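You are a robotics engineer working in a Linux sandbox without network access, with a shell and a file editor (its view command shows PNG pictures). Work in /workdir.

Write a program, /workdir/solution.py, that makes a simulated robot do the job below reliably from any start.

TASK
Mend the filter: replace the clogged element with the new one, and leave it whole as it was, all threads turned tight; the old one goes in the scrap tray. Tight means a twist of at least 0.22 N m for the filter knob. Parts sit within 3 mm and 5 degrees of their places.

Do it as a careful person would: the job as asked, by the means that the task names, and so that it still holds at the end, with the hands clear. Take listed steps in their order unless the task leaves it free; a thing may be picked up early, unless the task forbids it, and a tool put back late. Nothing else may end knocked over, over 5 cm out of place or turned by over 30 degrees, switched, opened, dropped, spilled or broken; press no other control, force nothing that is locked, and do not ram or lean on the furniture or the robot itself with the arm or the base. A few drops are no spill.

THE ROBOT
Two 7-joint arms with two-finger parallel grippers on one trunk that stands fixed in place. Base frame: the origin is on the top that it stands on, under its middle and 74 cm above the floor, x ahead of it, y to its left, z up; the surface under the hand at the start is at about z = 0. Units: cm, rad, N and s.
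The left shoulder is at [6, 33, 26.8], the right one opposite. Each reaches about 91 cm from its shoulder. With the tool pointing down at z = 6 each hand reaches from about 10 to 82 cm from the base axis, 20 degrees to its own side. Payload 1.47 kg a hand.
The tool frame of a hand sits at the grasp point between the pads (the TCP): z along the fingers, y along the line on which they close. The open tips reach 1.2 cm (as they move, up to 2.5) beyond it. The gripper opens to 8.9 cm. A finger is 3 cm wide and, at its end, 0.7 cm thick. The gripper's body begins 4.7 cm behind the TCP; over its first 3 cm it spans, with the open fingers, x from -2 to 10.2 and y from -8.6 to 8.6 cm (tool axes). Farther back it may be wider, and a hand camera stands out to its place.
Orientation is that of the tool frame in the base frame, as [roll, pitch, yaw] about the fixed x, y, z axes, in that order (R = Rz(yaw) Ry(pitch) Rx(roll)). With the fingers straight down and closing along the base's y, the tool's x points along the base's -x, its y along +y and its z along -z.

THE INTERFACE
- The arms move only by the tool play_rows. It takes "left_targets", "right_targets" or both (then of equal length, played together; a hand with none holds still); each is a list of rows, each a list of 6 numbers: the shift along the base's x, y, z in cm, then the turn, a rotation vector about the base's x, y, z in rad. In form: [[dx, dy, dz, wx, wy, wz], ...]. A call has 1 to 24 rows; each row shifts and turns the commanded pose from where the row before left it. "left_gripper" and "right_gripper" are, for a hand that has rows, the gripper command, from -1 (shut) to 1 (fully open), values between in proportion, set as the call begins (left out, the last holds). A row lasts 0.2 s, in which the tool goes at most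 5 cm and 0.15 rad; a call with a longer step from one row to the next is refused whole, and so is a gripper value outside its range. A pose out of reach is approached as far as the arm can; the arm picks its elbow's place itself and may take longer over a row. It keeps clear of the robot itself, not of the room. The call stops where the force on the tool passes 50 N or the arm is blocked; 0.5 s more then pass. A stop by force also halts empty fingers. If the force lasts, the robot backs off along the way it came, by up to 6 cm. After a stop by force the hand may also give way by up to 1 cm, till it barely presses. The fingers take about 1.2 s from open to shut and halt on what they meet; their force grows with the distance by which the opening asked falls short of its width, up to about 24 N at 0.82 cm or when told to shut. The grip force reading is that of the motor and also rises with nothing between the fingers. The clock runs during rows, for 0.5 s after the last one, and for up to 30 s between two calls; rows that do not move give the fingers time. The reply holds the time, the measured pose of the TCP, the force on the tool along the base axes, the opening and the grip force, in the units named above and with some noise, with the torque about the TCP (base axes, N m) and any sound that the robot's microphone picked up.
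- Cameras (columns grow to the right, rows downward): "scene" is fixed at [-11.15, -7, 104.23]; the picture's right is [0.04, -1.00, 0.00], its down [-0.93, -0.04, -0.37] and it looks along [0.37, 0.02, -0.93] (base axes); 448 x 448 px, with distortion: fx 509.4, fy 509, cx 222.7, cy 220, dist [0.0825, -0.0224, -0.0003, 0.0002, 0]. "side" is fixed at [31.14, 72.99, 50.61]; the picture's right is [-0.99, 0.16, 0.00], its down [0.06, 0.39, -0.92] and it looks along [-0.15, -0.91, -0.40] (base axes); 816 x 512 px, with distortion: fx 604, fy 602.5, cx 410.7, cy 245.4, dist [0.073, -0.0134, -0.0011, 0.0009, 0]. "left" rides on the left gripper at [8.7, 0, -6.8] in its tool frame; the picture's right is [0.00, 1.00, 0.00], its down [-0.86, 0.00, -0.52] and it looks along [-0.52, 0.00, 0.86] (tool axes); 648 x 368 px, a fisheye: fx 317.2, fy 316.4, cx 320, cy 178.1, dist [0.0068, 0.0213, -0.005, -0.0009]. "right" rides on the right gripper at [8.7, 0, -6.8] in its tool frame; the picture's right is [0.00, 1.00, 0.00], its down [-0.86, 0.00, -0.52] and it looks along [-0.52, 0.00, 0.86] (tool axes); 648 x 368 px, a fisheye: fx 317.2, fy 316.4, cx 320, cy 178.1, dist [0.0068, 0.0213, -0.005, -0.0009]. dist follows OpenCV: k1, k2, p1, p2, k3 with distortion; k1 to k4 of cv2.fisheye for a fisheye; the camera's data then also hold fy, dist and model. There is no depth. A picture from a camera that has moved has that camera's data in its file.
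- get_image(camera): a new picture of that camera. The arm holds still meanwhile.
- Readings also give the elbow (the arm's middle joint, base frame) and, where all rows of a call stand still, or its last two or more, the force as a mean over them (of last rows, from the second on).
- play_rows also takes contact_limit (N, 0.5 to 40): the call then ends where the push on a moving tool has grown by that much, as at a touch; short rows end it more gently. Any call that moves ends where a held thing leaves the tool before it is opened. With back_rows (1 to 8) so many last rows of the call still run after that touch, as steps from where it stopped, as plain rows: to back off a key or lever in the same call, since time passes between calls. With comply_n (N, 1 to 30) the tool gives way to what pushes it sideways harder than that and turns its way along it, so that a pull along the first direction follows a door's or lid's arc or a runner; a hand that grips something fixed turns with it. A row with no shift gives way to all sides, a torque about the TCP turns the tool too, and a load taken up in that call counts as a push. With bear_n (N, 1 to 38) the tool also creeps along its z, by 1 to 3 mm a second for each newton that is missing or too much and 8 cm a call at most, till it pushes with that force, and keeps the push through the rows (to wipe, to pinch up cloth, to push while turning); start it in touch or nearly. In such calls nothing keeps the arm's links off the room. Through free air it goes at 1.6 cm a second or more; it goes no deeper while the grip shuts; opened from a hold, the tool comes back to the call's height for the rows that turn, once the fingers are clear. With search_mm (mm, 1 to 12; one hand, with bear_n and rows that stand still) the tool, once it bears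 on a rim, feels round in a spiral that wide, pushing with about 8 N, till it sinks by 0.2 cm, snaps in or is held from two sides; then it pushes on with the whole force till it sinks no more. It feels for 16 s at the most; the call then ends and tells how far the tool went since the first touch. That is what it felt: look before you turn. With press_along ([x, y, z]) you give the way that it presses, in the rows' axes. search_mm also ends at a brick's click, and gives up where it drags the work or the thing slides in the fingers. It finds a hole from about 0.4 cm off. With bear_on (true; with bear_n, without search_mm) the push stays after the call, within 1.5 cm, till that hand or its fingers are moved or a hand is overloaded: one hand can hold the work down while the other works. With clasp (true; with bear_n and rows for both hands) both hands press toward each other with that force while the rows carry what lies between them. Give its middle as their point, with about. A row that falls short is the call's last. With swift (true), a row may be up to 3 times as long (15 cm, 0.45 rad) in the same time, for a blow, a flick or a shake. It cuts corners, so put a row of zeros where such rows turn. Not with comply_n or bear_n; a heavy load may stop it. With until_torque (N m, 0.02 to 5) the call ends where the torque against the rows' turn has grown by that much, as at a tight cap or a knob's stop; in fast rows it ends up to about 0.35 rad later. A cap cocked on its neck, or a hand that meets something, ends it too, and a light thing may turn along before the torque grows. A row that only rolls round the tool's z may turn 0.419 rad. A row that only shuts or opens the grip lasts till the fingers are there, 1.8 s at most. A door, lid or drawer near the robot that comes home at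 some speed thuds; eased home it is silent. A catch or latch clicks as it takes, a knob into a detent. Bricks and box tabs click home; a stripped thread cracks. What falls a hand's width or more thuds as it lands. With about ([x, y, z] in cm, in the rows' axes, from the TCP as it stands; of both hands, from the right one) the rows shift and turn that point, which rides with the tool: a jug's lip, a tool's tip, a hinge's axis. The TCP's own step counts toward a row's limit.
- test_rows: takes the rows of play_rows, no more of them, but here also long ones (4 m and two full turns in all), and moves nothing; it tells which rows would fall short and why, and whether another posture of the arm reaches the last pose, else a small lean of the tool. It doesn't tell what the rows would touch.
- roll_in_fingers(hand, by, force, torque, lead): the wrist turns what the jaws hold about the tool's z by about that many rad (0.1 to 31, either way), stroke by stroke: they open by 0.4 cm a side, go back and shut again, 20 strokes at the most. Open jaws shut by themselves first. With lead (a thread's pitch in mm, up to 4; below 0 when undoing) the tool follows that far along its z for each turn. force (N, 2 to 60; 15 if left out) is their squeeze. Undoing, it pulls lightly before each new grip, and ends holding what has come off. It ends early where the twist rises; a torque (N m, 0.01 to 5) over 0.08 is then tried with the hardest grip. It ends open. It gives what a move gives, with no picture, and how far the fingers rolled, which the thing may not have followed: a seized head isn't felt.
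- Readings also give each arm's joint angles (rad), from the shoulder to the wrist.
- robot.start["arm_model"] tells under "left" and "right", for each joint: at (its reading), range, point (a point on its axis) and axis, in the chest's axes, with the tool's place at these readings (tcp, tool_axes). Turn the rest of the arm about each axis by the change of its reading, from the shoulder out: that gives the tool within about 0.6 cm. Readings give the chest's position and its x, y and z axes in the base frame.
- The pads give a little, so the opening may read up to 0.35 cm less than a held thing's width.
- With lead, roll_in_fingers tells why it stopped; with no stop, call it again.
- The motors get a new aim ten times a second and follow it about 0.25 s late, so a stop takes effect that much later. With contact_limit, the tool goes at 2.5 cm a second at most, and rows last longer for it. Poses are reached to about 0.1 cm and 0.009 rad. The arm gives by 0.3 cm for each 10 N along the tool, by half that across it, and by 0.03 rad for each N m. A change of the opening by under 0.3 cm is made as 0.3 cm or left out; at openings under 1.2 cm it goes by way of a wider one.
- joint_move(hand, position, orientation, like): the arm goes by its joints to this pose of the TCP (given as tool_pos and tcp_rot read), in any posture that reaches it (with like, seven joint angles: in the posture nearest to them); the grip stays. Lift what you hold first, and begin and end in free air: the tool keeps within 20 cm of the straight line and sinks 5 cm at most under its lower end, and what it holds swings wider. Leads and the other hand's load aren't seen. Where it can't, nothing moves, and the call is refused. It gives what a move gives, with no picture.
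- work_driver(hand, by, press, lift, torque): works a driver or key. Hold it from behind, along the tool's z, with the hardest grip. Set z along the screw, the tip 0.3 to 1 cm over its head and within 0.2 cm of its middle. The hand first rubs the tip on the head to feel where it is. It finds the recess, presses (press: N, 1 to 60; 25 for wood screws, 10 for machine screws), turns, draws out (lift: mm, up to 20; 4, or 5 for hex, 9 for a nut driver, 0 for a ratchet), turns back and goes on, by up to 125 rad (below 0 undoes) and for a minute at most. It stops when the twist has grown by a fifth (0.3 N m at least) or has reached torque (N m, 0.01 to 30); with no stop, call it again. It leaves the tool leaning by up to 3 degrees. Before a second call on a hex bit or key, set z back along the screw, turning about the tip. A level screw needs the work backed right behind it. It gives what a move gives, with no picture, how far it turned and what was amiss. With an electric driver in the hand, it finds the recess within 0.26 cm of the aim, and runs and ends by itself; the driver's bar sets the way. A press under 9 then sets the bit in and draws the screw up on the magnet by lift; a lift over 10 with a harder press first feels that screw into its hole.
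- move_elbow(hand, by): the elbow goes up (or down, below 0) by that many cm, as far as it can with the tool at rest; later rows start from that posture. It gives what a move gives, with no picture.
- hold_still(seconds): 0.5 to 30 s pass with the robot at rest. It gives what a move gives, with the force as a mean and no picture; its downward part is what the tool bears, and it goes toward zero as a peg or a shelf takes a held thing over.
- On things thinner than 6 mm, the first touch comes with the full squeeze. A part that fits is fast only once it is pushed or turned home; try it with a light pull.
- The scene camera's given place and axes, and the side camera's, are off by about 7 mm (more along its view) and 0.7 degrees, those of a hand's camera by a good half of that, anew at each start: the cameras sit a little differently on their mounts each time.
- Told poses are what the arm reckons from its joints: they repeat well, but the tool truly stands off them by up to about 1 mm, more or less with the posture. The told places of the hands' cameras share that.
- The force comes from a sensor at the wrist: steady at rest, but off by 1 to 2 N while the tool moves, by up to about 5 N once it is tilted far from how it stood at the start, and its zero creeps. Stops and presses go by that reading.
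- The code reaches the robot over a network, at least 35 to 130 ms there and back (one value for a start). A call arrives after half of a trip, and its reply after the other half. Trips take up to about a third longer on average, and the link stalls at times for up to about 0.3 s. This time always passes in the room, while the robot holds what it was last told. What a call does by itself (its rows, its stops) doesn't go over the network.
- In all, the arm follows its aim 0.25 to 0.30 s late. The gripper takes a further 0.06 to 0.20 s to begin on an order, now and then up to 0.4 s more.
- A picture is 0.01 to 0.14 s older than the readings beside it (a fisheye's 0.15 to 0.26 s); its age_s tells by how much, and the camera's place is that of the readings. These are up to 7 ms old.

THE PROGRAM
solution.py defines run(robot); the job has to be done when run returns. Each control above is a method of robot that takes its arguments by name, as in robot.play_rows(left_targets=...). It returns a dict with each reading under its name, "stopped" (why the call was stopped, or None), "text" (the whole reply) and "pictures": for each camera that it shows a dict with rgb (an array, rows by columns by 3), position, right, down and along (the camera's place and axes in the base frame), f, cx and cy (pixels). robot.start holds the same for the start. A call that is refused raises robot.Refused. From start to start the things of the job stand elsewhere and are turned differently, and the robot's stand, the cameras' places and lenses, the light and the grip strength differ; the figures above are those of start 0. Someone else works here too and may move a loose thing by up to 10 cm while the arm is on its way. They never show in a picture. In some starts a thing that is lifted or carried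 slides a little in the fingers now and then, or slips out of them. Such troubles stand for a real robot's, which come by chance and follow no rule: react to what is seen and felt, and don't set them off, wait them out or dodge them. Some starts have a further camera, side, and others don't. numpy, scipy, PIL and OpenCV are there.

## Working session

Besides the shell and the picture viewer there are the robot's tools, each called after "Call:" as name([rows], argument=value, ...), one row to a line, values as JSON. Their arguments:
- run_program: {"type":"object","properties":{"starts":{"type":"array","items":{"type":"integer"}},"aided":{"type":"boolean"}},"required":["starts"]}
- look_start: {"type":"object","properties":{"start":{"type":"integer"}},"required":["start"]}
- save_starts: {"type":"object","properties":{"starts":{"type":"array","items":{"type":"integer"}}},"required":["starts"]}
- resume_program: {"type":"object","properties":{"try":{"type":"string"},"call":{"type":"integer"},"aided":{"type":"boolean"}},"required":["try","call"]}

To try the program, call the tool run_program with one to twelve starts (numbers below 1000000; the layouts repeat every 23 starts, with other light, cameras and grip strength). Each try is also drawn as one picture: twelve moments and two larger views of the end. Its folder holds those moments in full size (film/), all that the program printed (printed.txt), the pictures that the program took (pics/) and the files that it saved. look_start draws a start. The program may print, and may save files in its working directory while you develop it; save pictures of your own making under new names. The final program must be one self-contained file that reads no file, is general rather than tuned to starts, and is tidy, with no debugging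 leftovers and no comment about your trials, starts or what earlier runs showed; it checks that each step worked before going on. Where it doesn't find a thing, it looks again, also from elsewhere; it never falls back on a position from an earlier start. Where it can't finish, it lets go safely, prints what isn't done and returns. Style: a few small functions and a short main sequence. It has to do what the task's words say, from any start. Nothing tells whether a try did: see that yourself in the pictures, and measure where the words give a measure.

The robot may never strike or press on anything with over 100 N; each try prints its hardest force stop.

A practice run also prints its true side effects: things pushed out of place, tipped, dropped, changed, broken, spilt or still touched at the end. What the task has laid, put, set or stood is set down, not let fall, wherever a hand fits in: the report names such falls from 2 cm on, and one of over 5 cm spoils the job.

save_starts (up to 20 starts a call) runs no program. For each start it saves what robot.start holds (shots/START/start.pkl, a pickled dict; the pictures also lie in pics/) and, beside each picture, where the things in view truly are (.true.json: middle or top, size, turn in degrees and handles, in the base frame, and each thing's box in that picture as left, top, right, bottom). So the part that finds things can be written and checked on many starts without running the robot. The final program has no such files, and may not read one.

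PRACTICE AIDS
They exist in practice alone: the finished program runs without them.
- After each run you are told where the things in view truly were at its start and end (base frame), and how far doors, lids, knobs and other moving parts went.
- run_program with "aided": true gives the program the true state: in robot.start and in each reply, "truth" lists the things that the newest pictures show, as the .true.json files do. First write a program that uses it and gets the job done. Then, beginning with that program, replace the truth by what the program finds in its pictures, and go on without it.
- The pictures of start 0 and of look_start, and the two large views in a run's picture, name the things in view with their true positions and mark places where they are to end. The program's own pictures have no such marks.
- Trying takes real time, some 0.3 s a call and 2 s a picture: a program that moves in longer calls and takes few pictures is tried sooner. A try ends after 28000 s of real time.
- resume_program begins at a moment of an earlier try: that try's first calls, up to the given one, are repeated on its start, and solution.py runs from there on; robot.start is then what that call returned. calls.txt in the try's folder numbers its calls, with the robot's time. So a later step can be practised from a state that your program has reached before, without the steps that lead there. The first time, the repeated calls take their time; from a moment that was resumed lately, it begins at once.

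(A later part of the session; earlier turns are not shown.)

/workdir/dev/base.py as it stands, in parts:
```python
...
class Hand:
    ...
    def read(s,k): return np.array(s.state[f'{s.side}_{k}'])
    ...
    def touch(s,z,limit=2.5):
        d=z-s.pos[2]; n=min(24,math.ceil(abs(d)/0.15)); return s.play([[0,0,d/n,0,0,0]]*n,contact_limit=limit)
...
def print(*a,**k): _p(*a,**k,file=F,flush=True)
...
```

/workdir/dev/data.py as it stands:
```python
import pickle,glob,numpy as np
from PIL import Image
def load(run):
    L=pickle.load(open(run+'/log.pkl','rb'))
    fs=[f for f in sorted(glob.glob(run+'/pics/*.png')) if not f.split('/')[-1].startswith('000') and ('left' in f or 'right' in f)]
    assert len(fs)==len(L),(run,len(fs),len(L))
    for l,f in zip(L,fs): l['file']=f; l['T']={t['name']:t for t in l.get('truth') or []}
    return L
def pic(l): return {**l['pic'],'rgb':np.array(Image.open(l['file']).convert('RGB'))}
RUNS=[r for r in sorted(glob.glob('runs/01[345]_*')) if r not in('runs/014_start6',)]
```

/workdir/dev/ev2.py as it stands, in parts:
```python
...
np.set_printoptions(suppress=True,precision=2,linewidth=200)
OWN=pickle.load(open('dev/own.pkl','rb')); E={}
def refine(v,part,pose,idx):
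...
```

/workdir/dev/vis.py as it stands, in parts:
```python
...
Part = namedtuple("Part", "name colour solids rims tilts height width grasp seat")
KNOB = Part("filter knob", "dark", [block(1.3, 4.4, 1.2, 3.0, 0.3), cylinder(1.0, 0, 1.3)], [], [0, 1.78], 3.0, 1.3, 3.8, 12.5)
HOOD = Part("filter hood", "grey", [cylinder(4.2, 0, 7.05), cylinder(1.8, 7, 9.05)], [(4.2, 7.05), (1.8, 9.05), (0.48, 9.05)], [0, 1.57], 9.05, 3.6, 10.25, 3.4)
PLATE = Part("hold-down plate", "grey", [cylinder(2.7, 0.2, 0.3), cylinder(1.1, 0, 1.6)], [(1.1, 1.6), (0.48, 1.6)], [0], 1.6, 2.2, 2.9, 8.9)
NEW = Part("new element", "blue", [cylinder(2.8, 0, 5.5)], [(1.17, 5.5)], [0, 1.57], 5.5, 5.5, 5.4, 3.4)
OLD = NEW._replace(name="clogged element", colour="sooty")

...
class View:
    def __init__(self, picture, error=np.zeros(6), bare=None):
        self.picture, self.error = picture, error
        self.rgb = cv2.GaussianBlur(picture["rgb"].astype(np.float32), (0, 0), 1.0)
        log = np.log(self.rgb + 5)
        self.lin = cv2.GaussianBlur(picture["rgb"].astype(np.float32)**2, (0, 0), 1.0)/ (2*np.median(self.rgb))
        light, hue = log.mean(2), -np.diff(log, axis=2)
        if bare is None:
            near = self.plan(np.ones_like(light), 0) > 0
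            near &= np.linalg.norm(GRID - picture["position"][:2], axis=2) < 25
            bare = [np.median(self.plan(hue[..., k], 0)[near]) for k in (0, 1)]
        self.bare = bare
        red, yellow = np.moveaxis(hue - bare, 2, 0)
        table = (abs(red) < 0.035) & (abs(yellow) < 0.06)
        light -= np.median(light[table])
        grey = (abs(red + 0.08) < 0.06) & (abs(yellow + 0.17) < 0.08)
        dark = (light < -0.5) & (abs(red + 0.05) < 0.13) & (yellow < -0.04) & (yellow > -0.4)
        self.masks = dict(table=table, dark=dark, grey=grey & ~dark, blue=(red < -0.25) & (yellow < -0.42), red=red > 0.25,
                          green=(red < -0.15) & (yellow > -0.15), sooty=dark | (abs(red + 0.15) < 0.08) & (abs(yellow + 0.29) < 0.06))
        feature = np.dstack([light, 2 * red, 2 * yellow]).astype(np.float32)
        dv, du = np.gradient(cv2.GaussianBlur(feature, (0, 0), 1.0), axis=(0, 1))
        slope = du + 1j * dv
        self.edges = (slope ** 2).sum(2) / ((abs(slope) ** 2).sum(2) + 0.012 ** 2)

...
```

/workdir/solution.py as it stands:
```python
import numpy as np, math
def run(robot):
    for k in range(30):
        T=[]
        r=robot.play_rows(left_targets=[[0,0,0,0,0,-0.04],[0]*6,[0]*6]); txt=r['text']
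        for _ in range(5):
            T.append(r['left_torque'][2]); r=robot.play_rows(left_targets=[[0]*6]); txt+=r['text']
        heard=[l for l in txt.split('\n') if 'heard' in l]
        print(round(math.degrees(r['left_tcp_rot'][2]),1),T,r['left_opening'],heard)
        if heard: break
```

```bash
cd /workdir
cat > src.py <<'E'
"""Replace the clogged element of the vacuum filter.

The left hand takes off knob, hood and plate and later builds the filter up again; the right hand
carries the old element to the scrap tray. Parts are found by matching their outlines in the hand
cameras' pictures, and are set down and fitted by touch. Units are cm, rad and N.

A part's pose is (x, y, z of its foot, yaw, tilt, roll). A hand's pose is (x, y, z, yaw, lean),
where yaw points to the side of its camera and a positive lean lowers that side.
"""
from dataclasses import dataclass, replace

import cv2
import numpy as np
from numpy import pi
from numpy.linalg import norm
from scipy import ndimage
from scipy.optimize import least_squares
from scipy.spatial.transform import Rotation


# ---- Shapes ----

def ring(radius, z, count=36):
    angle = np.linspace(0, 2 * pi, count, endpoint=False)
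    return np.c_[radius * np.cos(angle), radius * np.sin(angle), np.full(count, z)]


def cylinder(radius, foot, top):
    return np.r_[ring(radius, foot), ring(radius, top)]


def block(width, length, foot, top, fillet):
    corners = [[x * (width / 2 - fillet), y * (length / 2 - fillet), z]
               for x in (-1, 1) for y in (-1, 1) for z in (foot + fillet, top - fillet)]
    ball = np.vstack([ring(fillet * np.cos(a), fillet * np.sin(a), 12) for a in np.linspace(-1.5, 1.5, 7)])
    return (np.array(corners)[:, None] + ball).reshape(-1, 3)


@dataclass(eq=False)
class Part:
    name: str
    colour: str
    solids: list  # convex pieces, as points
    rims: list    # (radius, z) of the circles seen from above
    rests: list   # (tilt, roll) in which it can lie
    width: float  # between the fingers
    grasp: float  # TCP above its foot when it stands
    waist: float  # where along its axis it is gripped when it lies
    seat: float   # z of its foot in the filter


KNOB = Part("knob", "drab", [block(1.3, 4.4, 1.2, 3.0, 0.3), cylinder(1.0, 0, 1.3)], [],
            [(0, 0), (1.78, 0), (pi, 0), (0.8, pi / 2), (pi / 2, pi / 2)], 1.3, 3.8, 2.9, 12.5)
HOOD = Part("hood", "grey", [cylinder(4.2, 0, 7.05), cylinder(1.8, 7, 9.05)], [(4.2, 7.05), (1.8, 9.05), (0.48, 9.05)],
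            [(0, 0), (pi / 2, 0)], 3.6, 10.25, 10.05, 3.4)
PLATE = Part("plate", "grey", [cylinder(2.7, 0.2, 0.3), cylinder(1.1, 0, 1.6)], [(1.1, 1.6), (0.48, 1.6)],
             [(0, 0), (2.46, 0), (pi, 0)], 2.2, 2.9, 0.15, 8.9)
NEW = Part("new element", "blue", [cylinder(2.8, 0, 5.5)], [(1.17, 5.5)], [(0, 0), (pi / 2, 0)], 5.5, 5.4, 4.0, 3.4)
OLD = replace(NEW, name="old element", colour="sooty")

CELL = 0.5
GRID = np.moveaxis(np.mgrid[-10:75:CELL, -70:70:CELL], 0, -1)


def placed(points, pose):
    return Rotation.from_euler("zyz", pose[:2:-1]).apply(points) + pose[:3]


def body(part, pose):
    return placed(np.vstack(part.solids), pose)


def resting(part, place, yaw, tilt, roll):
    """The pose of a part whose middle is over the place and whose lowest point is on it."""
    points = body(part, np.array([0, 0, 0, yaw, tilt, roll]))
    low, high = points.min(0), points.max(0)
    return np.array([*(place - [*(low + high)[:2] / 2, low[2]]), yaw, tilt, roll])


# ---- Seeing ----

class View:
    """A hand camera's picture, with its colours told apart from the table's and its edges."""

    def __init__(self, picture, error, tint):
        self.picture, self.error = picture, error
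        rgb = picture["rgb"].astype(np.float32)
        self.linear = cv2.GaussianBlur(rgb ** 2, (0, 0), 1) / (2 * np.median(rgb))
        log = np.log(cv2.GaussianBlur(rgb, (0, 0), 1) + 5)
        light, hue = log.mean(2), -np.diff(log, axis=2)
        if tint is None:
            below = (self.plan(np.ones_like(light), 0) > 0) & (norm(GRID - picture["position"][:2], axis=2) < 25)
            tint = np.median(self.plan(hue, 0)[below], axis=0)
        self.tint = tint
        red, yellow = np.moveaxis(hue - tint, 2, 0)
        table = (abs(red) < 0.035) & (abs(yellow) < 0.06)
        light -= np.median(light[table])
        grey = (abs(red + 0.08) < 0.06) & (abs(yellow + 0.17) < 0.08)
        dark = (light < -0.5) & (abs(red + 0.05) < 0.13) & (abs(yellow + 0.22) < 0.18)
        self.masks = dict(table=table, grey=grey & ~dark, drab=grey | dark, red=red > 0.25,
                          green=(red < -0.15) & (yellow > -0.15), blue=(red < -0.25) & (yellow < -0.42),
                          sooty=dark | (abs(red + 0.15) < 0.08) & (abs(yellow + 0.29) < 0.06))
        down, across = np.gradient(cv2.GaussianBlur(np.dstack([light, 2 * red, 2 * yellow]), (0, 0), 1), axis=(0, 1))
        slope = across + 1j * down
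        self.edges = np.pad((slope ** 2).sum(2) / ((abs(slope) ** 2).sum(2) + 0.012 ** 2), (0, 1))

    def project(self, points, error=None):
        """Pixels of points; error is the camera's shift and turn on its mount."""
        camera, error = self.picture, self.error if error is None else error
        axes = np.array([camera["right"], camera["down"], camera["along"]])
        ray = ((points - camera["position"]) @ axes.T - error[:3]) @ Rotation.from_rotvec(error[3:]).as_matrix()
        off = np.hypot(ray[..., 0], ray[..., 1]) + 1e-9
        angle = np.minimum(np.arctan2(off, ray[..., 2]), 1.5)
        scale = angle * np.polyval([*camera["dist"][::-1], 1], angle ** 2) / off
        return ray[..., :2] * scale[..., None] * [camera["f"], camera["fy"]] + [camera["cx"], camera["cy"]]

    def plan(self, image, z):
        """The image as it lies on the grid at that height."""
        pixels = self.project(np.dstack([GRID, np.full(GRID.shape[:2], z)]))
        return cv2.remap(image.astype(np.float32), pixels.astype(np.float32), None, cv2.INTER_LINEAR)

    def patches(self, colour, z):
        """Places of that colour, those with most table round them first."""
        strength = (ndimage.gaussian_filter(self.plan(self.masks[colour], z), 1.5 / CELL)
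                    * ndimage.gaussian_filter(self.plan(self.masks["table"], z), 4 / CELL))
        peaks = (strength == ndimage.maximum_filter(strength, 9)) & (strength > 0.05)
        return GRID[peaks][np.argsort(-strength[peaks])]

    def outline(self, part, pose):
        """Points on the part's visible edges, and their normals in the picture as complex numbers."""
        pixels = [self.project(placed(solid, pose)).astype(np.float32) for solid in part.solids]
        hulls = [cv2.convexHull(p, returnPoints=False)[:, 0] for p in pixels]
        loops = [(solid[hull], [p[h] for p, h in zip(pixels, hulls) if h is not hull])
                 for solid, hull in zip(part.solids, hulls)]
        for radius, z in part.rims:
            middle, above = placed(np.array([[0, 0, z], [0, 0, z + 1]]), pose)
            if (above - middle) @ (self.picture["position"] - middle) > 0:
                loops.append((ring(radius, z), []))
        points, normals = [], []
        for loop, covers in loops:
            loop = np.r_[loop, loop[:1]]
            length = np.r_[0, np.cumsum(norm(np.diff(self.project(placed(loop, pose)), axis=0), axis=1))]
            steps = np.linspace(0, length[-1], int(np.clip(length[-1] / 3, 16, 50)), endpoint=False)
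            dots = np.column_stack([np.interp(steps, length, column) for column in loop.T])
            uv = self.project(placed(dots, pose))
            along = (np.roll(uv, -1, 0) - np.roll(uv, 1, 0)) @ [1, 1j]
            shown = [all(cv2.pointPolygonTest(cover, tuple(p), False) < 0 for cover in covers) for p in uv]
            points.append(dots[shown])
            normals.append(1j * np.exp(1j * np.angle(along[shown])))
        return np.vstack(points), np.hstack(normals)

    def slide(self, part, pose, reach):
        """The best level shift of the outline within reach: its score (1 at best) and the pose."""
        points, normals = self.outline(part, pose)
        points = placed(points, pose)
        middle = points.mean(0)
        step = norm(middle - self.picture["position"]) / 140
        count = int(reach / step)
        shifts = np.mgrid[-count:count + 1, -count:count + 1, 0:1].reshape(3, -1).T * step
        pixels = self.project(points) + (self.project(middle + shifts) - self.project(middle))[:, None]
        u, v = np.rint(pixels).astype(int).clip(-1, np.array(self.edges.shape[::-1]) - 1).T
        scores = (normals.conj() ** 2 @ self.edges[v, u]).real / len(points)
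        return scores.max(), pose + [*shifts[scores.argmax()], 0, 0, 0]

    def snap(self, part, pose, reach):
        """A function that gives the outline's distances from the nearest edges within reach (pixels)."""
        points, normals = self.outline(part, pose)
        normals = np.c_[normals.real, normals.imag]
        steps = np.arange(-reach - 1, reach + 1.1, 0.25)
        lines = self.project(placed(points, pose))[:, None] + steps[:, None] * normals[:, None]
        profile = cv2.remap(self.linear, lines.astype(np.float32), None, cv2.INTER_LINEAR,
                            borderMode=cv2.BORDER_REPLICATE)
        change = profile[:, 8:] - profile[:, :-8]
        contrast = norm(np.dstack([change.mean(2), 2 * np.diff(change, axis=2)]), axis=2)
        best = contrast.argmax(1)
        weight = np.minimum(contrast.max(1) / 15, 1) * (best > 0) * (best < contrast.shape[1] - 1)
        edge = lines[np.arange(len(best)), best + 4]
        return lambda pose, error=None: ((self.project(placed(points, pose), error) - edge) * normals).sum(1) * weight

    def refine(self, part, pose, free):
        """Score and pose after fitting the pose's free entries to the edges."""
        free = np.eye(6)[free]
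        for reach in (5, 3, 2):
            misfit = self.snap(part, pose, reach)
            fit = least_squares(lambda d: np.r_[misfit(pose + d @ free), d], np.zeros(len(free)), loss="cauchy", f_scale=0.7)
            pose = pose + fit.x @ free
        return self.slide(part, pose, 0)

    def share(self, colour, part, pose):
        """How much of the part's picture has that colour."""
        hull = cv2.convexHull(self.project(body(part, pose)).astype(np.int32))
        inside = cv2.fillConvexPoly(np.zeros(self.masks[colour].shape, np.uint8), hull, 1) > 0
        return self.masks[colour][inside].sum() / (cv2.contourArea(hull) + 1)
E
cat > dev/ev3.py <<'E'
import sys; sys.path[:0]=['dev','.']
from data import *; from src import *
import time
np.set_printoptions(suppress=True,precision=2,linewidth=200)
OWN=pickle.load(open('dev/own.pkl','rb'))
NAMES={KNOB:'filter knob',HOOD:'filter hood',PLATE:'hold-down plate',NEW:'new element',OLD:'clogged element'}
def guesses(part,places):
    for place in places:
        for tilt,roll in part.rests:
            for yaw in (np.arange(16)*pi/8 if 0<tilt<pi else np.arange(8)*pi/8 if part is KNOB else [0]):
                yield resting(part,place,yaw,tilt,roll)
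rows=[]
for r in RUNS[int(sys.argv[1])::2]:
    L=load(r); T={}
    axis=np.array([l for l in L if l['tag']=='calib'][0]['T']['filter knob']['centre'][:2])
    for l in L:
        T.update(l['T'])
        if not l['tag'].startswith(('survey','far','seated','lost')) or (r,l['side']) not in OWN: continue
        v=View(pic(l),*OWN[r,l['side']])
        for part,name in NAMES.items():
            if (part is OLD)!=(l['side']=='right'): continue
            t0=time.time(); h=np.vstack(part.solids)[:,2].max()
            P=[np.array([*p,0]) for p in v.patches(part.colour,h*0.7)[:4]]
            fits=[]
            for k,place in enumerate(P+[None]):
                G=[v.slide(part,g,2.5) for g in guesses(part,[place])] if place is not None else [v.slide(part,np.array([*axis,part.seat,y,0,0]),0.5) for y in (np.arange(8)*pi/8 if part is KNOB else [0])]
                for s,p in sorted(G,key=lambda g:-g[0])[:2]:
                    s2,q=v.refine(part,p,[0,1,2,3] if p[4] or part is KNOB else [0,1,2])
                    B=body(part,q); c=(B.min(0)+B.max(0))/2
                    true=name in T and norm(c-T[name]['centre'])<1.5
                    fits.append(dict(k=k if place is not None else -1,s0=s,s=s2,q=q,c=c,low=B[:,2].min(),true=true,sh={n:v.share(n,part,q) for n in v.masks}))
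            rows.append(dict(file=l['file'],tag=l['tag'],part=part.name,truth=l['T'].get(name),fits=fits,dt=time.time()-t0,axis=axis))
    print(r,flush=True)
pickle.dump(rows,open(f'dev/ev3_{sys.argv[1]}.pkl','wb'))
E
export OMP_NUM_THREADS=1 OPENBLAS_NUM_THREADS=1; (time python dev/ev3.py 0 >/tmp/a.log 2>&1) & (python dev/ev3.py 1 >/tmp/b.log 2>&1) ; wait; tail -3 /tmp/a.log /tmp/b.log
```

```text
real	2m4.171s
user	2m2.859s
sys	0m0.418s
tail: option used in invalid context -- 3
```

```bash
cd /workdir && tail -n 2 /tmp/a.log; cat > dev/ev3r.py <<'E'
import pickle,numpy as np
np.set_printoptions(suppress=True,precision=2,linewidth=200)
R=sum([pickle.load(open(f'dev/ev3_{k}.pkl','rb')) for k in (0,1)],[])
COL={'knob':'drab','hood':'grey','plate':'grey','new element':'blue','old element':'sooty'}
for part,col in COL.items():
    rows=[r for r in R if r['part']==part]; print('==',part,len(rows),'dt',np.mean([r['dt'] for r in rows]).round(2))
    for seat in (0,1):
        tr=[]
        for r in rows:
            f=[f for f in r['fits'] if f['true'] and (f['k']==-1)==seat]
            if f: f=max(f,key=lambda f:f['s']); tr.append([f['s'],f['sh'][col],f['sh']['blue'],f['k'],f['low'],f['q'][4]]) if not seat or part in r['tag'] or part=='knob' or 'element' in r['tag'] and 'element' in part else 0
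        if tr: tr=np.array(tr); print(' true seat' if seat else ' true free',len(tr),*[f"{n} {np.percentile(tr[:,i],[0,5,50,100])}" for i,n in enumerate(['score','share','blue','rank','low','tilt'])])
        fa=sorted([(f['s'],f['sh'][col],f['sh']['blue'],f['sh']['table'],f['c'],f['low'],f['q'][4],r['file'],r['tag']) for r in rows for f in r['fits'] if not f['true'] and (f['k']==-1)==seat],key=lambda f:-f[0])
        for f in fa[:7]: print('    false',np.array(f[:4]),f[4],round(f[5],1),round(f[6],1),*f[7:])
    for r in rows:
        t=r['truth']
        if t and t['foot_top_z'][0]<1 and r['tag'].startswith(('survey','lost','far')):
            b=t['box']
            if b[0]>0 and b[1]>0 and b[2]<648 and b[3]<368 and not any(f['true'] and f['s']>0.6 for f in r['fits']): print('    miss',r['file'],r['tag'],t['centre'],b,[round(f['s'],2) for f in r['fits'] if f['true']])
E
python dev/ev3r.py
```

```text
runs/015_start21
runs/015_start3
== knob 234 dt 0.37
    false [0.71 1.   0.   0.01] [47.52 18.31  5.11] 2.9 1.6 runs/015_start15/pics/277_left.png seated filter hood
    false [0.69 0.9  0.   0.12] [11.47 32.78  1.66] 0.2 3.1 runs/015_start15/pics/235_left.png seated new element
    false [0.67 1.04 0.   0.1 ] [42.24 24.44  1.61] 0.1 3.1 runs/015_start21/pics/166_left.png seated hold-down plate
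    false [0.67 0.76 0.   0.24] [11.99 31.41  2.22] 0.0 1.6 runs/015_start15/pics/235_left.png seated new element
    false [0.66 1.1  0.   0.01] [15.18 33.09  1.53] 0.0 3.1 runs/015_start21/pics/392_left.png seated knob
    false [0.66 1.03 0.   0.01] [49.38 19.88  3.44] 1.2 1.6 runs/015_start15/pics/277_left.png seated filter hood
    false [0.65 0.91 0.   0.25] [ 8.03 44.98  2.62] 0.4 1.6 runs/015_start11/pics/217_left.png far new element
 true seat 50 score [0.   0.   0.86 0.97] share [0.   0.   0.92 1.03] blue [0. 0. 0. 0.] rank [-1. -1. -1. -1.] low [11.89 11.99 12.53 13.87] tilt [0. 0. 0. 0.]
    false [0.63 0.96 0.   0.09] [23.58  5.5  14.91] 13.4 0.0 runs/015_start3/pics/011_left.png survey
    false [0.56 0.96 0.   0.05] [29.06  1.77 17.14] 15.6 0.0 runs/015_start20/pics/011_left.png survey
    false [0.55 0.98 0.   0.07] [28.99  5.9  16.34] 14.8 0.0 runs/015_start15/pics/012_left.png survey
    false [0.54 1.   0.   0.02] [28.99  5.91 16.1 ] 14.6 0.0 runs/015_start11/pics/011_left.png survey
    false [0.46 0.62 0.   0.26] [27.84  3.86 14.92] 13.4 0.0 runs/015_start11/pics/149_left.png seated filter hood
    false [0.39 0.62 0.   0.24] [32.85  4.08 14.46] 13.0 0.0 runs/013_start1/pics/138_left.png seated filter hood
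    false [0.36 0.65 0.   0.22] [32.8  -0.83 14.44] 12.9 0.0 runs/014_start9/pics/150_left.png seated filter hoodTraceback (most recent call last):
  File "/workdir/dev/ev3r.py", line 18, in <module>
    b=t['box']
      ~^^^^^^^
KeyError: 'box'
```

```bash
cd /workdir && cat > dev/ev4.py <<'E'
import sys; sys.path[:0]=['dev','.']
from data import *; from src import *
np.set_printoptions(suppress=True,precision=2,linewidth=200)
OWN=pickle.load(open('dev/own.pkl','rb'))
NAMES={KNOB:'filter knob',HOOD:'filter hood',PLATE:'hold-down plate',NEW:'new element',OLD:'clogged element'}
E={}
for r in RUNS:
    for l in load(r):
        if not l['tag'].startswith(('survey','far','lost','near clog')) or (r,l['side']) not in OWN: continue
        v=View(pic(l),*OWN[r,l['side']])
        for part,name in NAMES.items():
            t=l['T'].get(name)
            if not t or t['foot_top_z'][0]>1 or 'box' not in t: continue
            b=t['box']
            if not(b[0]>0 and b[1]>0 and b[2]<648 and b[3]<368): continue
            h=np.vstack(part.solids)[:,2].max()
            for zf in (0.5,0.8):
              C=v.plan(v.masks[part.colour],h*zf); T=v.plan(v.masks['table'],h*zf)
              for s1,s2,pw in ((0.7,4,2),(1,4,2),(1,6,2),(1,6,3),(1.5,6,3)):
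                S=ndimage.gaussian_filter(C,s1/CELL)*ndimage.gaussian_filter(T,s2/CELL)**pw
                pk=(S==ndimage.maximum_filter(S,9))&(S>0.005); o=np.argsort(-S[pk]); P=GRID[pk][o]; d=norm(P-t['centre'][:2],axis=1)
                k=np.argmax(d<3) if (d<3).any() else 99
                E.setdefault((part.name,zf,s1,s2,pw),[]).append([k,d[k] if k<99 else 9,S[pk][o][k] if k<99 else 0])
for k,v in sorted(E.items()):
    v=np.array(v); print(k,len(v),'rank<1,3,6',[(v[:,0]<n).mean().round(2) for n in (1,3,6)],'d',np.percentile(v[:,1],[50,90]),'S',np.percentile(v[:,2],[10,50]))
E
python dev/ev4.py
```

```text
(no output)
```

```bash
cd /workdir && python - <<'E'
import sys; sys.path[:0]=['dev','.']
from data import *
L=load('runs/015_start11')
for l in L:
    if l['tag'].startswith(('survey','far')): print(l['tag'],[(n,t.get('centre'),t.get('box')) for n,t in l['T'].items() if 'knob' in n or 'new' in n])
E
```

```text
survey [('new element', [28.6, 23.4, 2.8], None), ('filter knob', [27.3, 5.0, 14.0], None)]
survey [('new element', [28.6, 23.4, 2.8], None), ('filter knob', [27.3, 5.0, 14.0], None)]
survey [('new element', [28.6, 23.4, 2.8], None), ('filter knob', [27.3, 5.0, 14.0], None)]
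survey [('new element', [28.6, 23.4, 2.8], None), ('filter knob', [36.0, 44.0, 1.5], None)]
survey [('new element', [28.6, 23.4, 2.8], None), ('filter knob', [36.0, 44.0, 1.5], None)]
far new element [('new element', [28.6, 23.4, 2.8], None), ('filter knob', [36.0, 44.0, 1.5], None)]
far hold-down plate [('new element', [27.2, 5.0, 6.2], None), ('filter knob', [36.0, 44.0, 1.5], None)]
far filter hood [('new element', [27.2, 5.0, 6.2], None), ('filter knob', [36.0, 44.0, 1.5], None)]
far filter knob [('new element', [27.2, 5.0, 6.2], None), ('filter knob', [36.0, 44.0, 1.5], None)]
```

```bash
cd /workdir && python - <<'E'
s=open('dev/ev4.py').read()
s=s.replace(" or 'box' not in t","").replace("""            b=t['box']
            if not(b[0]>0 and b[1]>0 and b[2]<648 and b[3]<368): continue
""","""            u=v.project(np.array(t['centre']))
            if not(60<u[0]<588 and 25<u[1]<230): continue
""")
open('dev/ev4.py','w').write(s)
E
python dev/ev4.py
```

```text
('hood', 0.5, 0.7, 4, 2) 48 rank<1,3,6 [np.float64(0.06), np.float64(0.17), np.float64(0.4)] d [9. 9.] S [0. 0.]
('hood', 0.5, 1, 4, 2) 48 rank<1,3,6 [np.float64(0.08), np.float64(0.35), np.float64(0.56)] d [2.83 9.  ] S [0.   0.21]
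('hood', 0.5, 1, 6, 2) 48 rank<1,3,6 [np.float64(0.27), np.float64(0.62), np.float64(0.81)] d [2.3 9. ] S [0.   0.36]
('hood', 0.5, 1, 6, 3) 48 rank<1,3,6 [np.float64(0.31), np.float64(0.6), np.float64(0.75)] d [2.47 9.  ] S [0.   0.25]
('hood', 0.5, 1.5, 6, 3) 48 rank<1,3,6 [np.float64(0.23), np.float64(0.56), np.float64(0.71)] d [2.28 9.  ] S [0.   0.19]
('hood', 0.8, 0.7, 4, 2) 48 rank<1,3,6 [np.float64(0.17), np.float64(0.71), np.float64(0.9)] d [1.55 1.92] S [0.18 0.3 ]
('hood', 0.8, 1, 4, 2) 48 rank<1,3,6 [np.float64(0.15), np.float64(0.69), np.float64(0.9)] d [1.1  1.61] S [0.16 0.27]
('hood', 0.8, 1, 6, 2) 48 rank<1,3,6 [np.float64(0.38), np.float64(0.71), np.float64(0.96)] d [0.96 1.21] S [0.25 0.38]
('hood', 0.8, 1, 6, 3) 48 rank<1,3,6 [np.float64(0.42), np.float64(0.73), np.float64(0.96)] d [1.06 1.47] S [0.14 0.27]
('hood', 0.8, 1.5, 6, 3) 48 rank<1,3,6 [np.float64(0.27), np.float64(0.69), np.float64(0.96)] d [1.08 1.47] S [0.11 0.19]
('knob', 0.5, 0.7, 4, 2) 83 rank<1,3,6 [np.float64(0.67), np.float64(0.98), np.float64(1.0)] d [0.5  0.98] S [0.54 0.62]
('knob', 0.5, 1, 4, 2) 83 rank<1,3,6 [np.float64(0.24), np.float64(0.9), np.float64(0.99)] d [0.5  0.78] S [0.39 0.45]
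('knob', 0.5, 1, 6, 2) 83 rank<1,3,6 [np.float64(0.07), np.float64(0.59), np.float64(0.93)] d [0.5  0.78] S [0.38 0.44]
('knob', 0.5, 1, 6, 3) 83 rank<1,3,6 [np.float64(0.23), np.float64(0.87), np.float64(0.98)] d [0.5 0.9] S [0.35 0.41]
('knob', 0.5, 1.5, 6, 3) 83 rank<1,3,6 [np.float64(0.07), np.float64(0.57), np.float64(0.94)] d [0.51 0.9 ] S [0.21 0.25]
('knob', 0.8, 0.7, 4, 2) 83 rank<1,3,6 [np.float64(0.69), np.float64(1.0), np.float64(1.0)] d [0.41 0.71] S [0.54 0.61]
('knob', 0.8, 1, 4, 2) 83 rank<1,3,6 [np.float64(0.25), np.float64(0.9), np.float64(1.0)] d [0.14 0.6 ] S [0.39 0.45]
('knob', 0.8, 1, 6, 2) 83 rank<1,3,6 [np.float64(0.07), np.float64(0.48), np.float64(0.87)] d [0.14 0.63] S [0.37 0.43]
('knob', 0.8, 1, 6, 3) 83 rank<1,3,6 [np.float64(0.28), np.float64(0.88), np.float64(0.98)] d [0.14 0.51] S [0.33 0.4 ]
('knob', 0.8, 1.5, 6, 3) 83 rank<1,3,6 [np.float64(0.05), np.float64(0.49), np.float64(0.89)] d [0.14 0.51] S [0.2  0.24]
('new element', 0.5, 0.7, 4, 2) 70 rank<1,3,6 [np.float64(0.76), np.float64(0.8), np.float64(0.8)] d [2.67 9.  ] S [0.   0.41]
('new element', 0.5, 1, 4, 2) 70 rank<1,3,6 [np.float64(0.77), np.float64(0.8), np.float64(0.8)] d [2.51 9.  ] S [0.   0.34]
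('new element', 0.5, 1, 6, 2) 70 rank<1,3,6 [np.float64(0.89), np.float64(0.96), np.float64(0.96)] d [2.22 2.63] S [0.32 0.45]
('new element', 0.5, 1, 6, 3) 70 rank<1,3,6 [np.float64(0.86), np.float64(0.89), np.float64(0.89)] d [2.41 9.  ] S [0.   0.34]
('new element', 0.5, 1.5, 6, 3) 70 rank<1,3,6 [np.float64(1.0), np.float64(1.0), np.float64(1.0)] d [1.58 2.13] S [0.23 0.3 ]
('new element', 0.8, 0.7, 4, 2) 70 rank<1,3,6 [np.float64(1.0), np.float64(1.0), np.float64(1.0)] d [2.06 2.33] S [0.39 0.43]
('new element', 0.8, 1, 4, 2) 70 rank<1,3,6 [np.float64(1.0), np.float64(1.0), np.float64(1.0)] d [1.92 2.19] S [0.32 0.36]
('new element', 0.8, 1, 6, 2) 70 rank<1,3,6 [np.float64(1.0), np.float64(1.0), np.float64(1.0)] d [1.72 2.02] S [0.38 0.45]
('new element', 0.8, 1, 6, 3) 70 rank<1,3,6 [np.float64(1.0), np.float64(1.0), np.float64(1.0)] d [1.88 2.1 ] S [0.28 0.36]
('new element', 0.8, 1.5, 6, 3) 70 rank<1,3,6 [np.float64(1.0), np.float64(1.0), np.float64(1.0)] d [0.81 1.42] S [0.23 0.3 ]
('old element', 0.5, 0.7, 4, 2) 16 rank<1,3,6 [np.float64(0.0), np.float64(0.0), np.float64(0.0)] d [9. 9.] S [0. 0.]
('old element', 0.5, 1, 4, 2) 16 rank<1,3,6 [np.float64(0.0), np.float64(0.0), np.float64(0.0)] d [9. 9.] S [0. 0.]
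('old element', 0.5, 1, 6, 2) 16 rank<1,3,6 [np.float64(0.0), np.float64(0.0), np.float64(0.0)] d [9. 9.] S [0. 0.]
('old element', 0.5, 1, 6, 3) 16 rank<1,3,6 [np.float64(0.0), np.float64(0.0), np.float64(0.0)] d [9. 9.] S [0. 0.]
('old element', 0.5, 1.5, 6, 3) 16 rank<1,3,6 [np.float64(0.0), np.float64(0.0), np.float64(0.0)] d [9. 9.] S [0. 0.]
('old element', 0.8, 0.7, 4, 2) 16 rank<1,3,6 [np.float64(0.0), np.float64(0.0), np.float64(0.0)] d [9. 9.] S [0. 0.]
('old element', 0.8, 1, 4, 2) 16 rank<1,3,6 [np.float64(0.0), np.float64(0.0), np.float64(0.0)] d [9. 9.] S [0. 0.]
('old element', 0.8, 1, 6, 2) 16 rank<1,3,6 [np.float64(0.0), np.float64(0.0), np.float64(0.0)] d [5.98 9.  ] S [0.   0.06]
('old element', 0.8, 1, 6, 3) 16 rank<1,3,6 [np.float64(0.0), np.float64(0.0), np.float64(0.06)] d [9. 9.] S [0. 0.]
('old element', 0.8, 1.5, 6, 3) 16 rank<1,3,6 [np.float64(0.0), np.float64(0.0), np.float64(0.19)] d [9. 9.] S [0. 0.]
('plate', 0.5, 0.7, 4, 2) 57 rank<1,3,6 [np.float64(1.0), np.float64(1.0), np.float64(1.0)] d [1.21 1.58] S [0.52 0.59]
('plate', 0.5, 1, 4, 2) 57 rank<1,3,6 [np.float64(1.0), np.float64(1.0), np.float64(1.0)] d [0.58 1.12] S [0.46 0.55]
('plate', 0.5, 1, 6, 2) 57 rank<1,3,6 [np.float64(1.0), np.float64(1.0), np.float64(1.0)] d [0.51 1.  ] S [0.52 0.64]
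('plate', 0.5, 1, 6, 3) 57 rank<1,3,6 [np.float64(0.96), np.float64(1.0), np.float64(1.0)] d [0.54 1.02] S [0.41 0.53]
('plate', 0.5, 1.5, 6, 3) 57 rank<1,3,6 [np.float64(1.0), np.float64(1.0), np.float64(1.0)] d [0.4  0.71] S [0.32 0.44]
('plate', 0.8, 0.7, 4, 2) 57 rank<1,3,6 [np.float64(1.0), np.float64(1.0), np.float64(1.0)] d [1.39 1.59] S [0.53 0.59]
('plate', 0.8, 1, 4, 2) 57 rank<1,3,6 [np.float64(1.0), np.float64(1.0), np.float64(1.0)] d [0.64 1.27] S [0.47 0.56]
('plate', 0.8, 1, 6, 2) 57 rank<1,3,6 [np.float64(1.0), np.float64(1.0), np.float64(1.0)] d [0.5  1.14] S [0.51 0.64]
('plate', 0.8, 1, 6, 3) 57 rank<1,3,6 [np.float64(0.96), np.float64(1.0), np.float64(1.0)] d [0.54 1.15] S [0.41 0.53]
('plate', 0.8, 1.5, 6, 3) 57 rank<1,3,6 [np.float64(1.0), np.float64(1.0), np.float64(1.0)] d [0.41 1.03] S [0.31 0.44]
```

```bash
cd /workdir && python - <<'E'
s=open('src.py').read()
a=s.index("    def patches("); b=s.index("    def outline(")
s=s[:a]+'''    def patches(self, colour, z):
        """Middles of the patches of that colour on the table, those that stand out most first."""
        plan = self.plan(self.masks[colour], z)
        strength = ndimage.gaussian_filter(plan, 1 / CELL) - 1.5 * ndimage.gaussian_filter(plan, 4 / CELL)
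        strength *= ndimage.gaussian_filter(self.plan(self.masks["table"], z), 4 / CELL) > 0.03
        peaks = (strength == ndimage.maximum_filter(strength, 9)) & (strength > 0.1)
        return GRID[peaks][np.argsort(-strength[peaks])]

'''+s[b:]
a=s.index("    def share(")
s=s[:a]+'''    def shares(self, colour, part, pose):
        """How much of the part's picture has that colour, and how much of the band round it."""
        hull = cv2.convexHull(self.project(body(part, pose)).astype(np.int32))
        inside = cv2.fillConvexPoly(np.zeros(self.masks[colour].shape, np.uint8), hull, 1)
        band = cv2.dilate(inside, np.ones((21, 21))) - cv2.dilate(inside, np.ones((7, 7)))
        return [(self.masks[colour] * area).sum() / (area.sum() + 1) for area in (inside, band)]
'''
open('src.py','w').write(s)
s=open('dev/ev3.py').read()
s=s.replace("[:4]]","[:8]]").replace("v.slide(part,g,2.5)","v.slide(part,g,3.5)").replace("v.refine(part,p,","v.refine(part,v.slide(part,p,1)[1],").replace("v.share(n","v.shares(n").replace("('survey','far','seated','lost')","('survey','far','seated','lost','near clog')")
s=s.replace("truth=l['T'].get(name),","truth=l['T'].get(name),uv=v.project(np.array(T[name]['centre'])) if name in T else None,").replace("T.update(l['T'])","T.update(l['T'])\n        if l['tag']=='calib' and l['side']=='left': continue")
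s=s.replace("h*0.7","h*0.8").replace("T={}","T={}; T.update(L[3]['T'])")
open('dev/ev3.py','w').write(s)
E
cat > dev/ev3r.py <<'E'
import pickle,numpy as np
np.set_printoptions(suppress=True,precision=2,linewidth=200)
R=sum([pickle.load(open(f'dev/ev3_{k}.pkl','rb')) for k in (0,1)],[])
COL={'knob':'drab','hood':'grey','plate':'grey','new element':'blue','old element':'sooty'}
for part,col in COL.items():
    rows=[r for r in R if r['part']==part]; print('==',part,len(rows),'dt',np.mean([r['dt'] for r in rows]).round(2))
    for seat in (0,1):
        tr=[]
        for r in rows:
            f=[f for f in r['fits'] if f['true'] and (f['k']==-1)==seat and (seat or f['c'][2]<5)]
            if not f or not(60<r['uv'][0]<588 and 25<r['uv'][1]<230) and not seat: continue
            f=max(f,key=lambda f:f['s'])
            if not seat or r['tag'].startswith('seated') and r['tag'].endswith(part.replace('old','clogged')): tr.append([f['s'],f['sh'][col][0],f['sh'][col][0]-f['sh'][col][1],f['sh']['blue'][0],f['k'],f['low'],f['q'][4]])
        if tr: tr=np.array(tr); print(' true seat' if seat else ' true free',len(tr),*[f"{n} {np.percentile(tr[:,i],[0,5,50,100])}" for i,n in enumerate(['score','share','contrast','blue','rank','low','tilt'])])
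        fa=sorted([(f['s'],*f['sh'][col],f['sh']['blue'][0],f['sh']['table'][1],f['c'],f['low'],f['q'][4],r['file'],r['tag']) for r in rows for f in r['fits'] if not f['true'] and (f['k']==-1)==seat],key=lambda f:-f[0])
        for f in fa[:7]: print('    false',np.array(f[:5]),f[5],round(f[6],1),round(f[7],1),*f[8:])
    for r in rows:
        t=r['truth']
        if t and t['foot_top_z'][0]<1 and 60<r['uv'][0]<588 and 25<r['uv'][1]<230 and not any(f['true'] and f['s']>0.65 for f in r['fits']): print('    miss',r['file'],r['tag'],t['centre'],r['uv'].round(),[round(f['s'],2) for f in r['fits'] if f['true']])
E
export OMP_NUM_THREADS=1 OPENBLAS_NUM_THREADS=1; (python dev/ev3.py 0 >/tmp/a.log 2>&1) & (python dev/ev3.py 1 >/tmp/b.log 2>&1) ; wait; tail -n 3 /tmp/a.log; python dev/ev3r.py | cut -c1-260
```

```text
runs/015_start19
runs/015_start21
runs/015_start3
== knob 234 dt 1.06
 true free 76 score [0.84 0.87 0.95 0.98] share [0.4  0.5  0.63 0.77] contrast [0.37 0.5  0.63 0.77] blue [0. 0. 0. 0.] rank [0. 1. 3. 7.] low [-0.47 -0.38 -0.06  0.34] tilt [0.   0.   0.   1.78]
    false [0.97 0.52 0.   0.   1.  ] [21.98 48.33  0.16] -2.0 1.6 runs/015_start3/pics/266_left.png far filter hood
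    false [0.89 0.4  0.   0.   1.  ] [27.   32.97  0.22] -2.0 1.6 runs/014_start9/pics/292_left.png seated filter hood
    false [0.89 0.54 0.   0.   1.  ] [25.65 41.84  3.36] 1.2 1.6 runs/015_start21/pics/182_left.png survey
    false [0.88 0.5  0.   0.   0.97] [36.61 48.81  0.21] -2.0 1.6 runs/015_start14/pics/258_left.png far filter hood
    false [0.85 0.5  0.   0.   1.  ] [28.01 37.58  4.22] 2.0 1.6 runs/015_start15/pics/238_left.png far hold-down plate
    false [0.84 0.   0.18 0.   0.02] [21.77 -4.96 -4.3 ] -6.5 1.6 runs/014_start8/pics/268_left.png seated hold-down plate
    false [0.84 0.72 0.   0.   1.  ] [40.04 22.28  0.06] -2.1 1.6 runs/015_start19/pics/259_left.png far filter hood
 true seat 16 score [0.88 0.88 0.94 0.97] share [0.84 0.88 0.93 0.96] contrast [0.32 0.35 0.45 0.51] blue [0. 0. 0. 0.] rank [-1. -1. -1. -1.] low [12.38 12.38 12.58 13.29] tilt [0. 0. 0. 0.]
    false [0.6  0.85 0.31 0.   0.45] [24.09  1.04 15.6 ] 14.1 0.0 runs/014_start7/pics/011_left.png survey
    false [0.59 0.93 0.37 0.   0.39] [32.58 -3.31 15.42] 13.9 0.0 runs/015_start22/pics/011_left.png survey
    false [0.58 0.9  0.34 0.   0.44] [23.84  5.65 15.28] 13.8 0.0 runs/015_start3/pics/011_left.png survey
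    false [0.55 0.93 0.38 0.   0.34] [28.98  5.88 16.3 ] 14.8 0.0 runs/015_start15/pics/012_left.png survey
    false [0.54 0.95 0.37 0.   0.34] [28.99  5.91 16.1 ] 14.6 0.0 runs/015_start11/pics/011_left.png survey
    false [0.53 0.9  0.36 0.   0.4 ] [28.36  0.66 15.31] 13.8 0.0 runs/015_start20/pics/011_left.png survey
    false [0.46 0.62 0.42 0.   0.33] [27.85  3.99 14.66] 13.2 0.0 runs/015_start11/pics/149_left.png seated filter hood
    miss runs/014_start5/pics/185_left.png survey [34.0, 49.0, 1.5] [179.  97.] []
    miss runs/015_start21/pics/185_left.png survey [25.0, 43.0, 1.5] [231. 154.] []
    miss runs/015_start3/pics/184_left.png survey [22.1, 47.0, 1.5] [210. 171.] []
    miss runs/014_start7/pics/183_left.png survey [21.1, 48.0, 1.5] [422. 190.] []
    miss runs/014_start7/pics/185_left.png survey [21.1, 48.0, 1.5] [200. 173.] []
    miss runs/015_start12/pics/183_left.png survey [25.0, 45.0, 1.5] [395. 174.] []
    miss runs/015_start15/pics/182_left.png survey [27.1, 39.0, 1.5] [385. 138.] []
    miss runs/015_start20/pics/186_left.png survey [26.0, 41.0, 1.5] [243. 145.] []
== hood 234 dt 0.8
 true free 47 score [0.77 0.78 0.86 0.91] share [0.12 0.13 0.17 0.22] contrast [-0.02  0.07  0.14  0.2 ] blue [0. 0. 0. 0.] rank [0. 0. 1. 5.] low [-0.4  -0.37  0.04  0.33] tilt [0. 0. 0. 0.]
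    false [0.66 0.02 0.04 0.39 0.41] [32.15  0.67  3.6 ] -0.6 1.6 runs/014_start9/pics/236_left.png seated new element
    false [0.66 0.02 0.04 0.36 0.47] [27.87  5.46  4.19] -0.0 1.6 runs/015_start21/pics/234_left.png seated new element
    false [0.66 0.44 0.   0.   0.48] [32.5   1.62  4.72] 0.5 1.6 runs/014_start9/pics/292_left.png seated filter hood
    false [0.65 0.24 0.   0.   0.25] [25.99  4.94  3.47] -0.7 1.6 runs/015_start11/pics/011_left.png survey
    false [0.65 0.25 0.01 0.   0.34] [25.68  8.87  3.18] -1.0 1.6 runs/015_start6/pics/011_left.png survey
    false [0.65 0.24 0.   0.   0.38] [24.75  9.9   3.77] -0.4 1.6 runs/015_start6/pics/011_left.png survey
    false [0.64 0.22 0.   0.   0.29] [26.42  4.98  4.52] 0.3 1.6 runs/015_start21/pics/011_left.png survey
 true seat 32 score [0.59 0.61 0.74 0.81] share [0.09 0.32 0.39 0.48] contrast [0.02 0.32 0.39 0.48] blue [0. 0. 0. 0.] rank [-1. -1. -1. -1.] low [3.23 3.34 3.43 4.21] tilt [0. 0. 0. 0.]
    false [0.34 0.3  0.   0.03 0.65] [27.18  3.59  8.  ] 3.5 0.0 runs/014_start5/pics/255_left.png seated hold-down plate
    false [0.34 0.3  0.   0.   0.65] [22.31 -1.25  7.87] 3.3 0.0 runs/014_start8/pics/166_left.png seated hold-down plate
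    false [0.33 0.26 0.   0.05 0.63] [32.33 -6.38  7.78] 3.3 0.0 runs/015_start19/pics/256_left.png seated hold-down plate
    false [0.33 0.3  0.   0.   0.65] [27.19  3.61  7.82] 3.3 0.0 runs/014_start5/pics/166_left.png seated hold-down plate
    false [0.33 0.26 0.   0.   0.64] [27.23  3.63  7.98] 3.5 0.0 runs/015_start21/pics/166_left.png seated hold-down plate
    false [0.32 0.29 0.   0.   0.64] [27.34  3.73  7.66] 3.1 0.0 runs/015_start11/pics/166_left.png seated hold-down plate
    false [0.32 0.29 0.   0.   0.63] [27.29 -1.14  7.74] 3.2 0.0 runs/015_start20/pics/167_left.png seated hold-down plate
    miss runs/013_start1/pics/202_left.png far new element [40.9, 21.9, 4.5] [222. 188.] []
== plate 234 dt 0.57
 true free 60 score [0.6  0.94 0.97 0.99] share [0.56 0.69 0.88 0.98] contrast [0.56 0.69 0.88 0.98] blue [0. 0. 0. 0.] rank [0. 0. 0. 2.] low [-1.74 -1.55 -0.12  0.25] tilt [0.   2.46 3.14 3.14]
    false [0.99 0.71 0.   0.   0.  ] [ 55.68 -10.4    2.68] 0.9 2.5 runs/015_start21/pics/392_left.png seated knob
    false [0.99 0.71 0.   0.   0.  ] [ 55.64 -10.39   2.69] 1.0 2.5 runs/015_start21/pics/392_left.png seated knob
    false [0.99 0.71 0.   0.   0.  ] [46.68 -4.28  3.35] 1.6 2.5 runs/015_start3/pics/284_left.png seated filter hood
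    false [0.99 0.71 0.   0.   0.  ] [46.63 -4.21  3.38] 1.6 2.5 runs/015_start3/pics/149_left.png seated filter hood
    false [0.99 0.7  0.   0.   0.  ] [ 47.84 -18.6    3.04] 1.3 2.5 runs/015_start20/pics/279_left.png seated filter hood
    false [0.99 0.7  0.   0.   0.  ] [ 47.77 -18.56   3.12] 1.4 2.5 runs/015_start20/pics/279_left.png seated filter hood
    false [0.99 0.71 0.   0.   0.  ] [50.99 -6.18  3.68] 1.9 2.5 runs/015_start14/pics/276_left.png seated filter hood
 true seat 31 score [0.41 0.43 0.5  0.56] share [0.57 0.65 0.81 0.94] contrast [0.47 0.56 0.71 0.86] blue [0. 0. 0. 0.] rank [-1. -1. -1. -1.] low [8.79 8.8  8.93 9.07] tilt [0. 0. 0. 0.]
    false [0.58 0.13 0.09 0.   0.46] [27.82  5.66 10.48] 9.7 0.0 runs/015_start14/pics/185_left.png survey
    false [0.57 0.12 0.08 0.   0.48] [28.07  5.79 10.72] 9.9 0.0 runs/015_start21/pics/185_left.png survey
    false [0.56 0.13 0.05 0.   0.55] [32.71 -4.01 10.2 ] 9.4 0.0 runs/015_start19/pics/185_left.png survey
    false [0.56 0.14 0.09 0.   0.49] [27.95  5.81 10.32] 9.5 0.0 runs/015_start12/pics/186_left.png survey
    false [0.55 0.14 0.09 0.   0.47] [27.74  5.81 10.52] 9.7 0.0 runs/015_start15/pics/185_left.png survey
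    false [0.55 0.07 0.08 0.77 0.68] [31.79  5.69  9.63] 8.8 0.0 runs/013_start1/pics/225_left.png far hold-down plate
    false [0.54 0.15 0.08 0.   0.47] [27.89  5.72 10.48] 9.7 0.0 runs/015_start11/pics/185_left.png survey
    miss runs/014_start8/pics/185_left.png survey [15.9, 59.1, 0.8] [154. 199.] [np.float64(0.6)]
== new element 234 dt 0.09
 true free 68 score [0.95 0.96 0.98 0.99] share [0.49 0.52 0.65 0.75] contrast [0.49 0.52 0.65 0.75] blue [0.49 0.52 0.65 0.75] rank [0. 0. 0. 1.] low [-0.09  0.03  0.18  0.37] tilt [0. 0. 0. 0.]
    false [0.74 0.52 0.   0.52 0.99] [35.89 31.09  4.8 ] 2.0 1.6 runs/015_start17/pics/176_left.png survey
    false [0.7  0.38 0.   0.38 0.42] [32.97  2.96  4.95] 2.2 1.6 runs/013_start1/pics/225_left.png far hold-down plate
    false [0.69 0.09 0.09 0.09 0.89] [26.74 42.26  0.34] -2.5 1.6 runs/015_start14/pics/149_left.png seated filter hood
    false [0.69 0.09 0.09 0.09 0.89] [26.74 42.28  0.32] -2.5 1.6 runs/015_start14/pics/149_left.png seated filter hood
    false [0.67 0.26 0.02 0.26 0.9 ] [41.24 26.85  4.49] 1.7 1.6 runs/014_start9/pics/167_left.png seated hold-down plate
    false [0.62 0.09 0.   0.09 0.93] [36.02 34.03  0.76] -2.0 1.6 runs/015_start16/pics/165_left.png seated hold-down plate
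    false [0.61 0.57 0.03 0.57 0.36] [32.21  3.33  3.88] 1.1 1.6 runs/013_start1/pics/248_left.png far filter hood
 true seat 16 score [0.79 0.79 0.8  0.83] share [0.61 0.63 0.64 0.66] contrast [0.61 0.63 0.64 0.66] blue [0.61 0.63 0.64 0.66] rank [-1. -1. -1. -1.] low [3.43 3.45 3.49 3.59] tilt [0. 0. 0. 0.]
    false [0.88 0.   0.   0.   0.32] [32.33  9.89  6.12] 3.4 0.0 runs/015_start17/pics/176_left.png survey
    false [0.84 0.   0.   0.   0.35] [27.44  4.91  6.3 ] 3.5 0.0 runs/015_start21/pics/185_left.png survey
    false [0.83 0.   0.   0.   0.35] [27.2   4.98  6.2 ] 3.4 0.0 runs/015_start15/pics/185_left.png survey
    false [0.83 0.   0.   0.   0.42] [32.39 -4.96  6.05] 3.3 0.0 runs/015_start19/pics/185_left.png survey
    false [0.82 0.   0.   0.   0.38] [22.36  5.18  6.14] 3.4 0.0 runs/015_start3/pics/184_left.png survey
    false [0.82 0.   0.   0.   0.37] [22.37 -0.02  6.06] 3.3 0.0 runs/014_start7/pics/185_left.png survey
    false [0.82 0.   0.   0.   0.36] [27.59 -0.05  6.1 ] 3.4 0.0 runs/015_start16/pics/184_left.png survey
== old element 48 dt 0.55
 true free 16 score [0.97 0.97 0.98 0.98] share [0.65 0.66 0.66 0.68] contrast [0.65 0.66 0.66 0.68] blue [0. 0. 0. 0.] rank [1.  1.  2.5 6. ] low [-0.1  -0.05  0.27  0.41] tilt [0. 0. 0. 0.]
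    false [0.96 0.38 0.   0.45 1.  ] [28.79 15.44  2.27] -0.5 0.0 runs/015_start19/pics/005_right.png survey
    false [0.96 0.4  0.   0.44 1.  ] [30.89 16.26  2.75] 0.0 0.0 runs/014_start8/pics/005_right.png survey
    false [0.96 0.44 0.   0.43 1.  ] [41.49 19.39  2.89] 0.1 0.0 runs/015_start22/pics/005_right.png survey
    false [0.96 0.44 0.   0.42 1.  ] [28.58 23.25  2.43] -0.3 0.0 runs/015_start11/pics/005_right.png survey
    false [0.95 0.44 0.   0.39 1.  ] [27.2  28.19  2.6 ] -0.2 0.0 runs/015_start20/pics/005_right.png survey
    false [0.94 0.37 0.   0.45 1.  ] [28.72 15.7   2.06] -0.7 1.6 runs/015_start19/pics/005_right.png survey
    false [0.94 0.44 0.   0.44 1.  ] [41.5  19.44  2.92] 0.1 1.6 runs/015_start22/pics/005_right.png survey
 true seat 16 score [0.8  0.8  0.82 0.85] share [0.78 0.79 0.81 0.83] contrast [0.71 0.72 0.74 0.76] blue [0. 0. 0. 0.] rank [-1. -1. -1. -1.] low [2.96 2.96 3.29 3.5 ] tilt [0. 0. 0. 0.]
    false [0.46 0.42 0.12 0.   0.14] [33.54  9.19  6.8 ] 4.1 0.0 runs/015_start17/pics/005_right.png survey
    false [0. 0. 0. 0. 0.] [31.09  3.81  6.33] 3.6 0.0 runs/013_start1/pics/198_right.png near clogged element
    false [0. 0. 0. 0. 0.] [25.86  3.45  5.97] 3.2 0.0 runs/014_start5/pics/213_right.png near clogged element
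    false [0. 0. 0. 0. 0.] [21.09 -1.37  6.08] 3.3 0.0 runs/014_start8/pics/213_right.png near clogged element
    false [0. 0. 0. 0. 0.] [26.06  3.67  6.15] 3.4 0.0 runs/015_start11/pics/213_right.png near clogged element
    false [0. 0. 0. 0. 0.] [25.95  3.65  6.15] 3.4 0.0 runs/015_start14/pics/212_right.png near clogged element
    false [0. 0. 0. 0. 0.] [26.11 -1.27  6.21] 3.5 0.0 runs/015_start16/pics/211_right.png near clogged element
```

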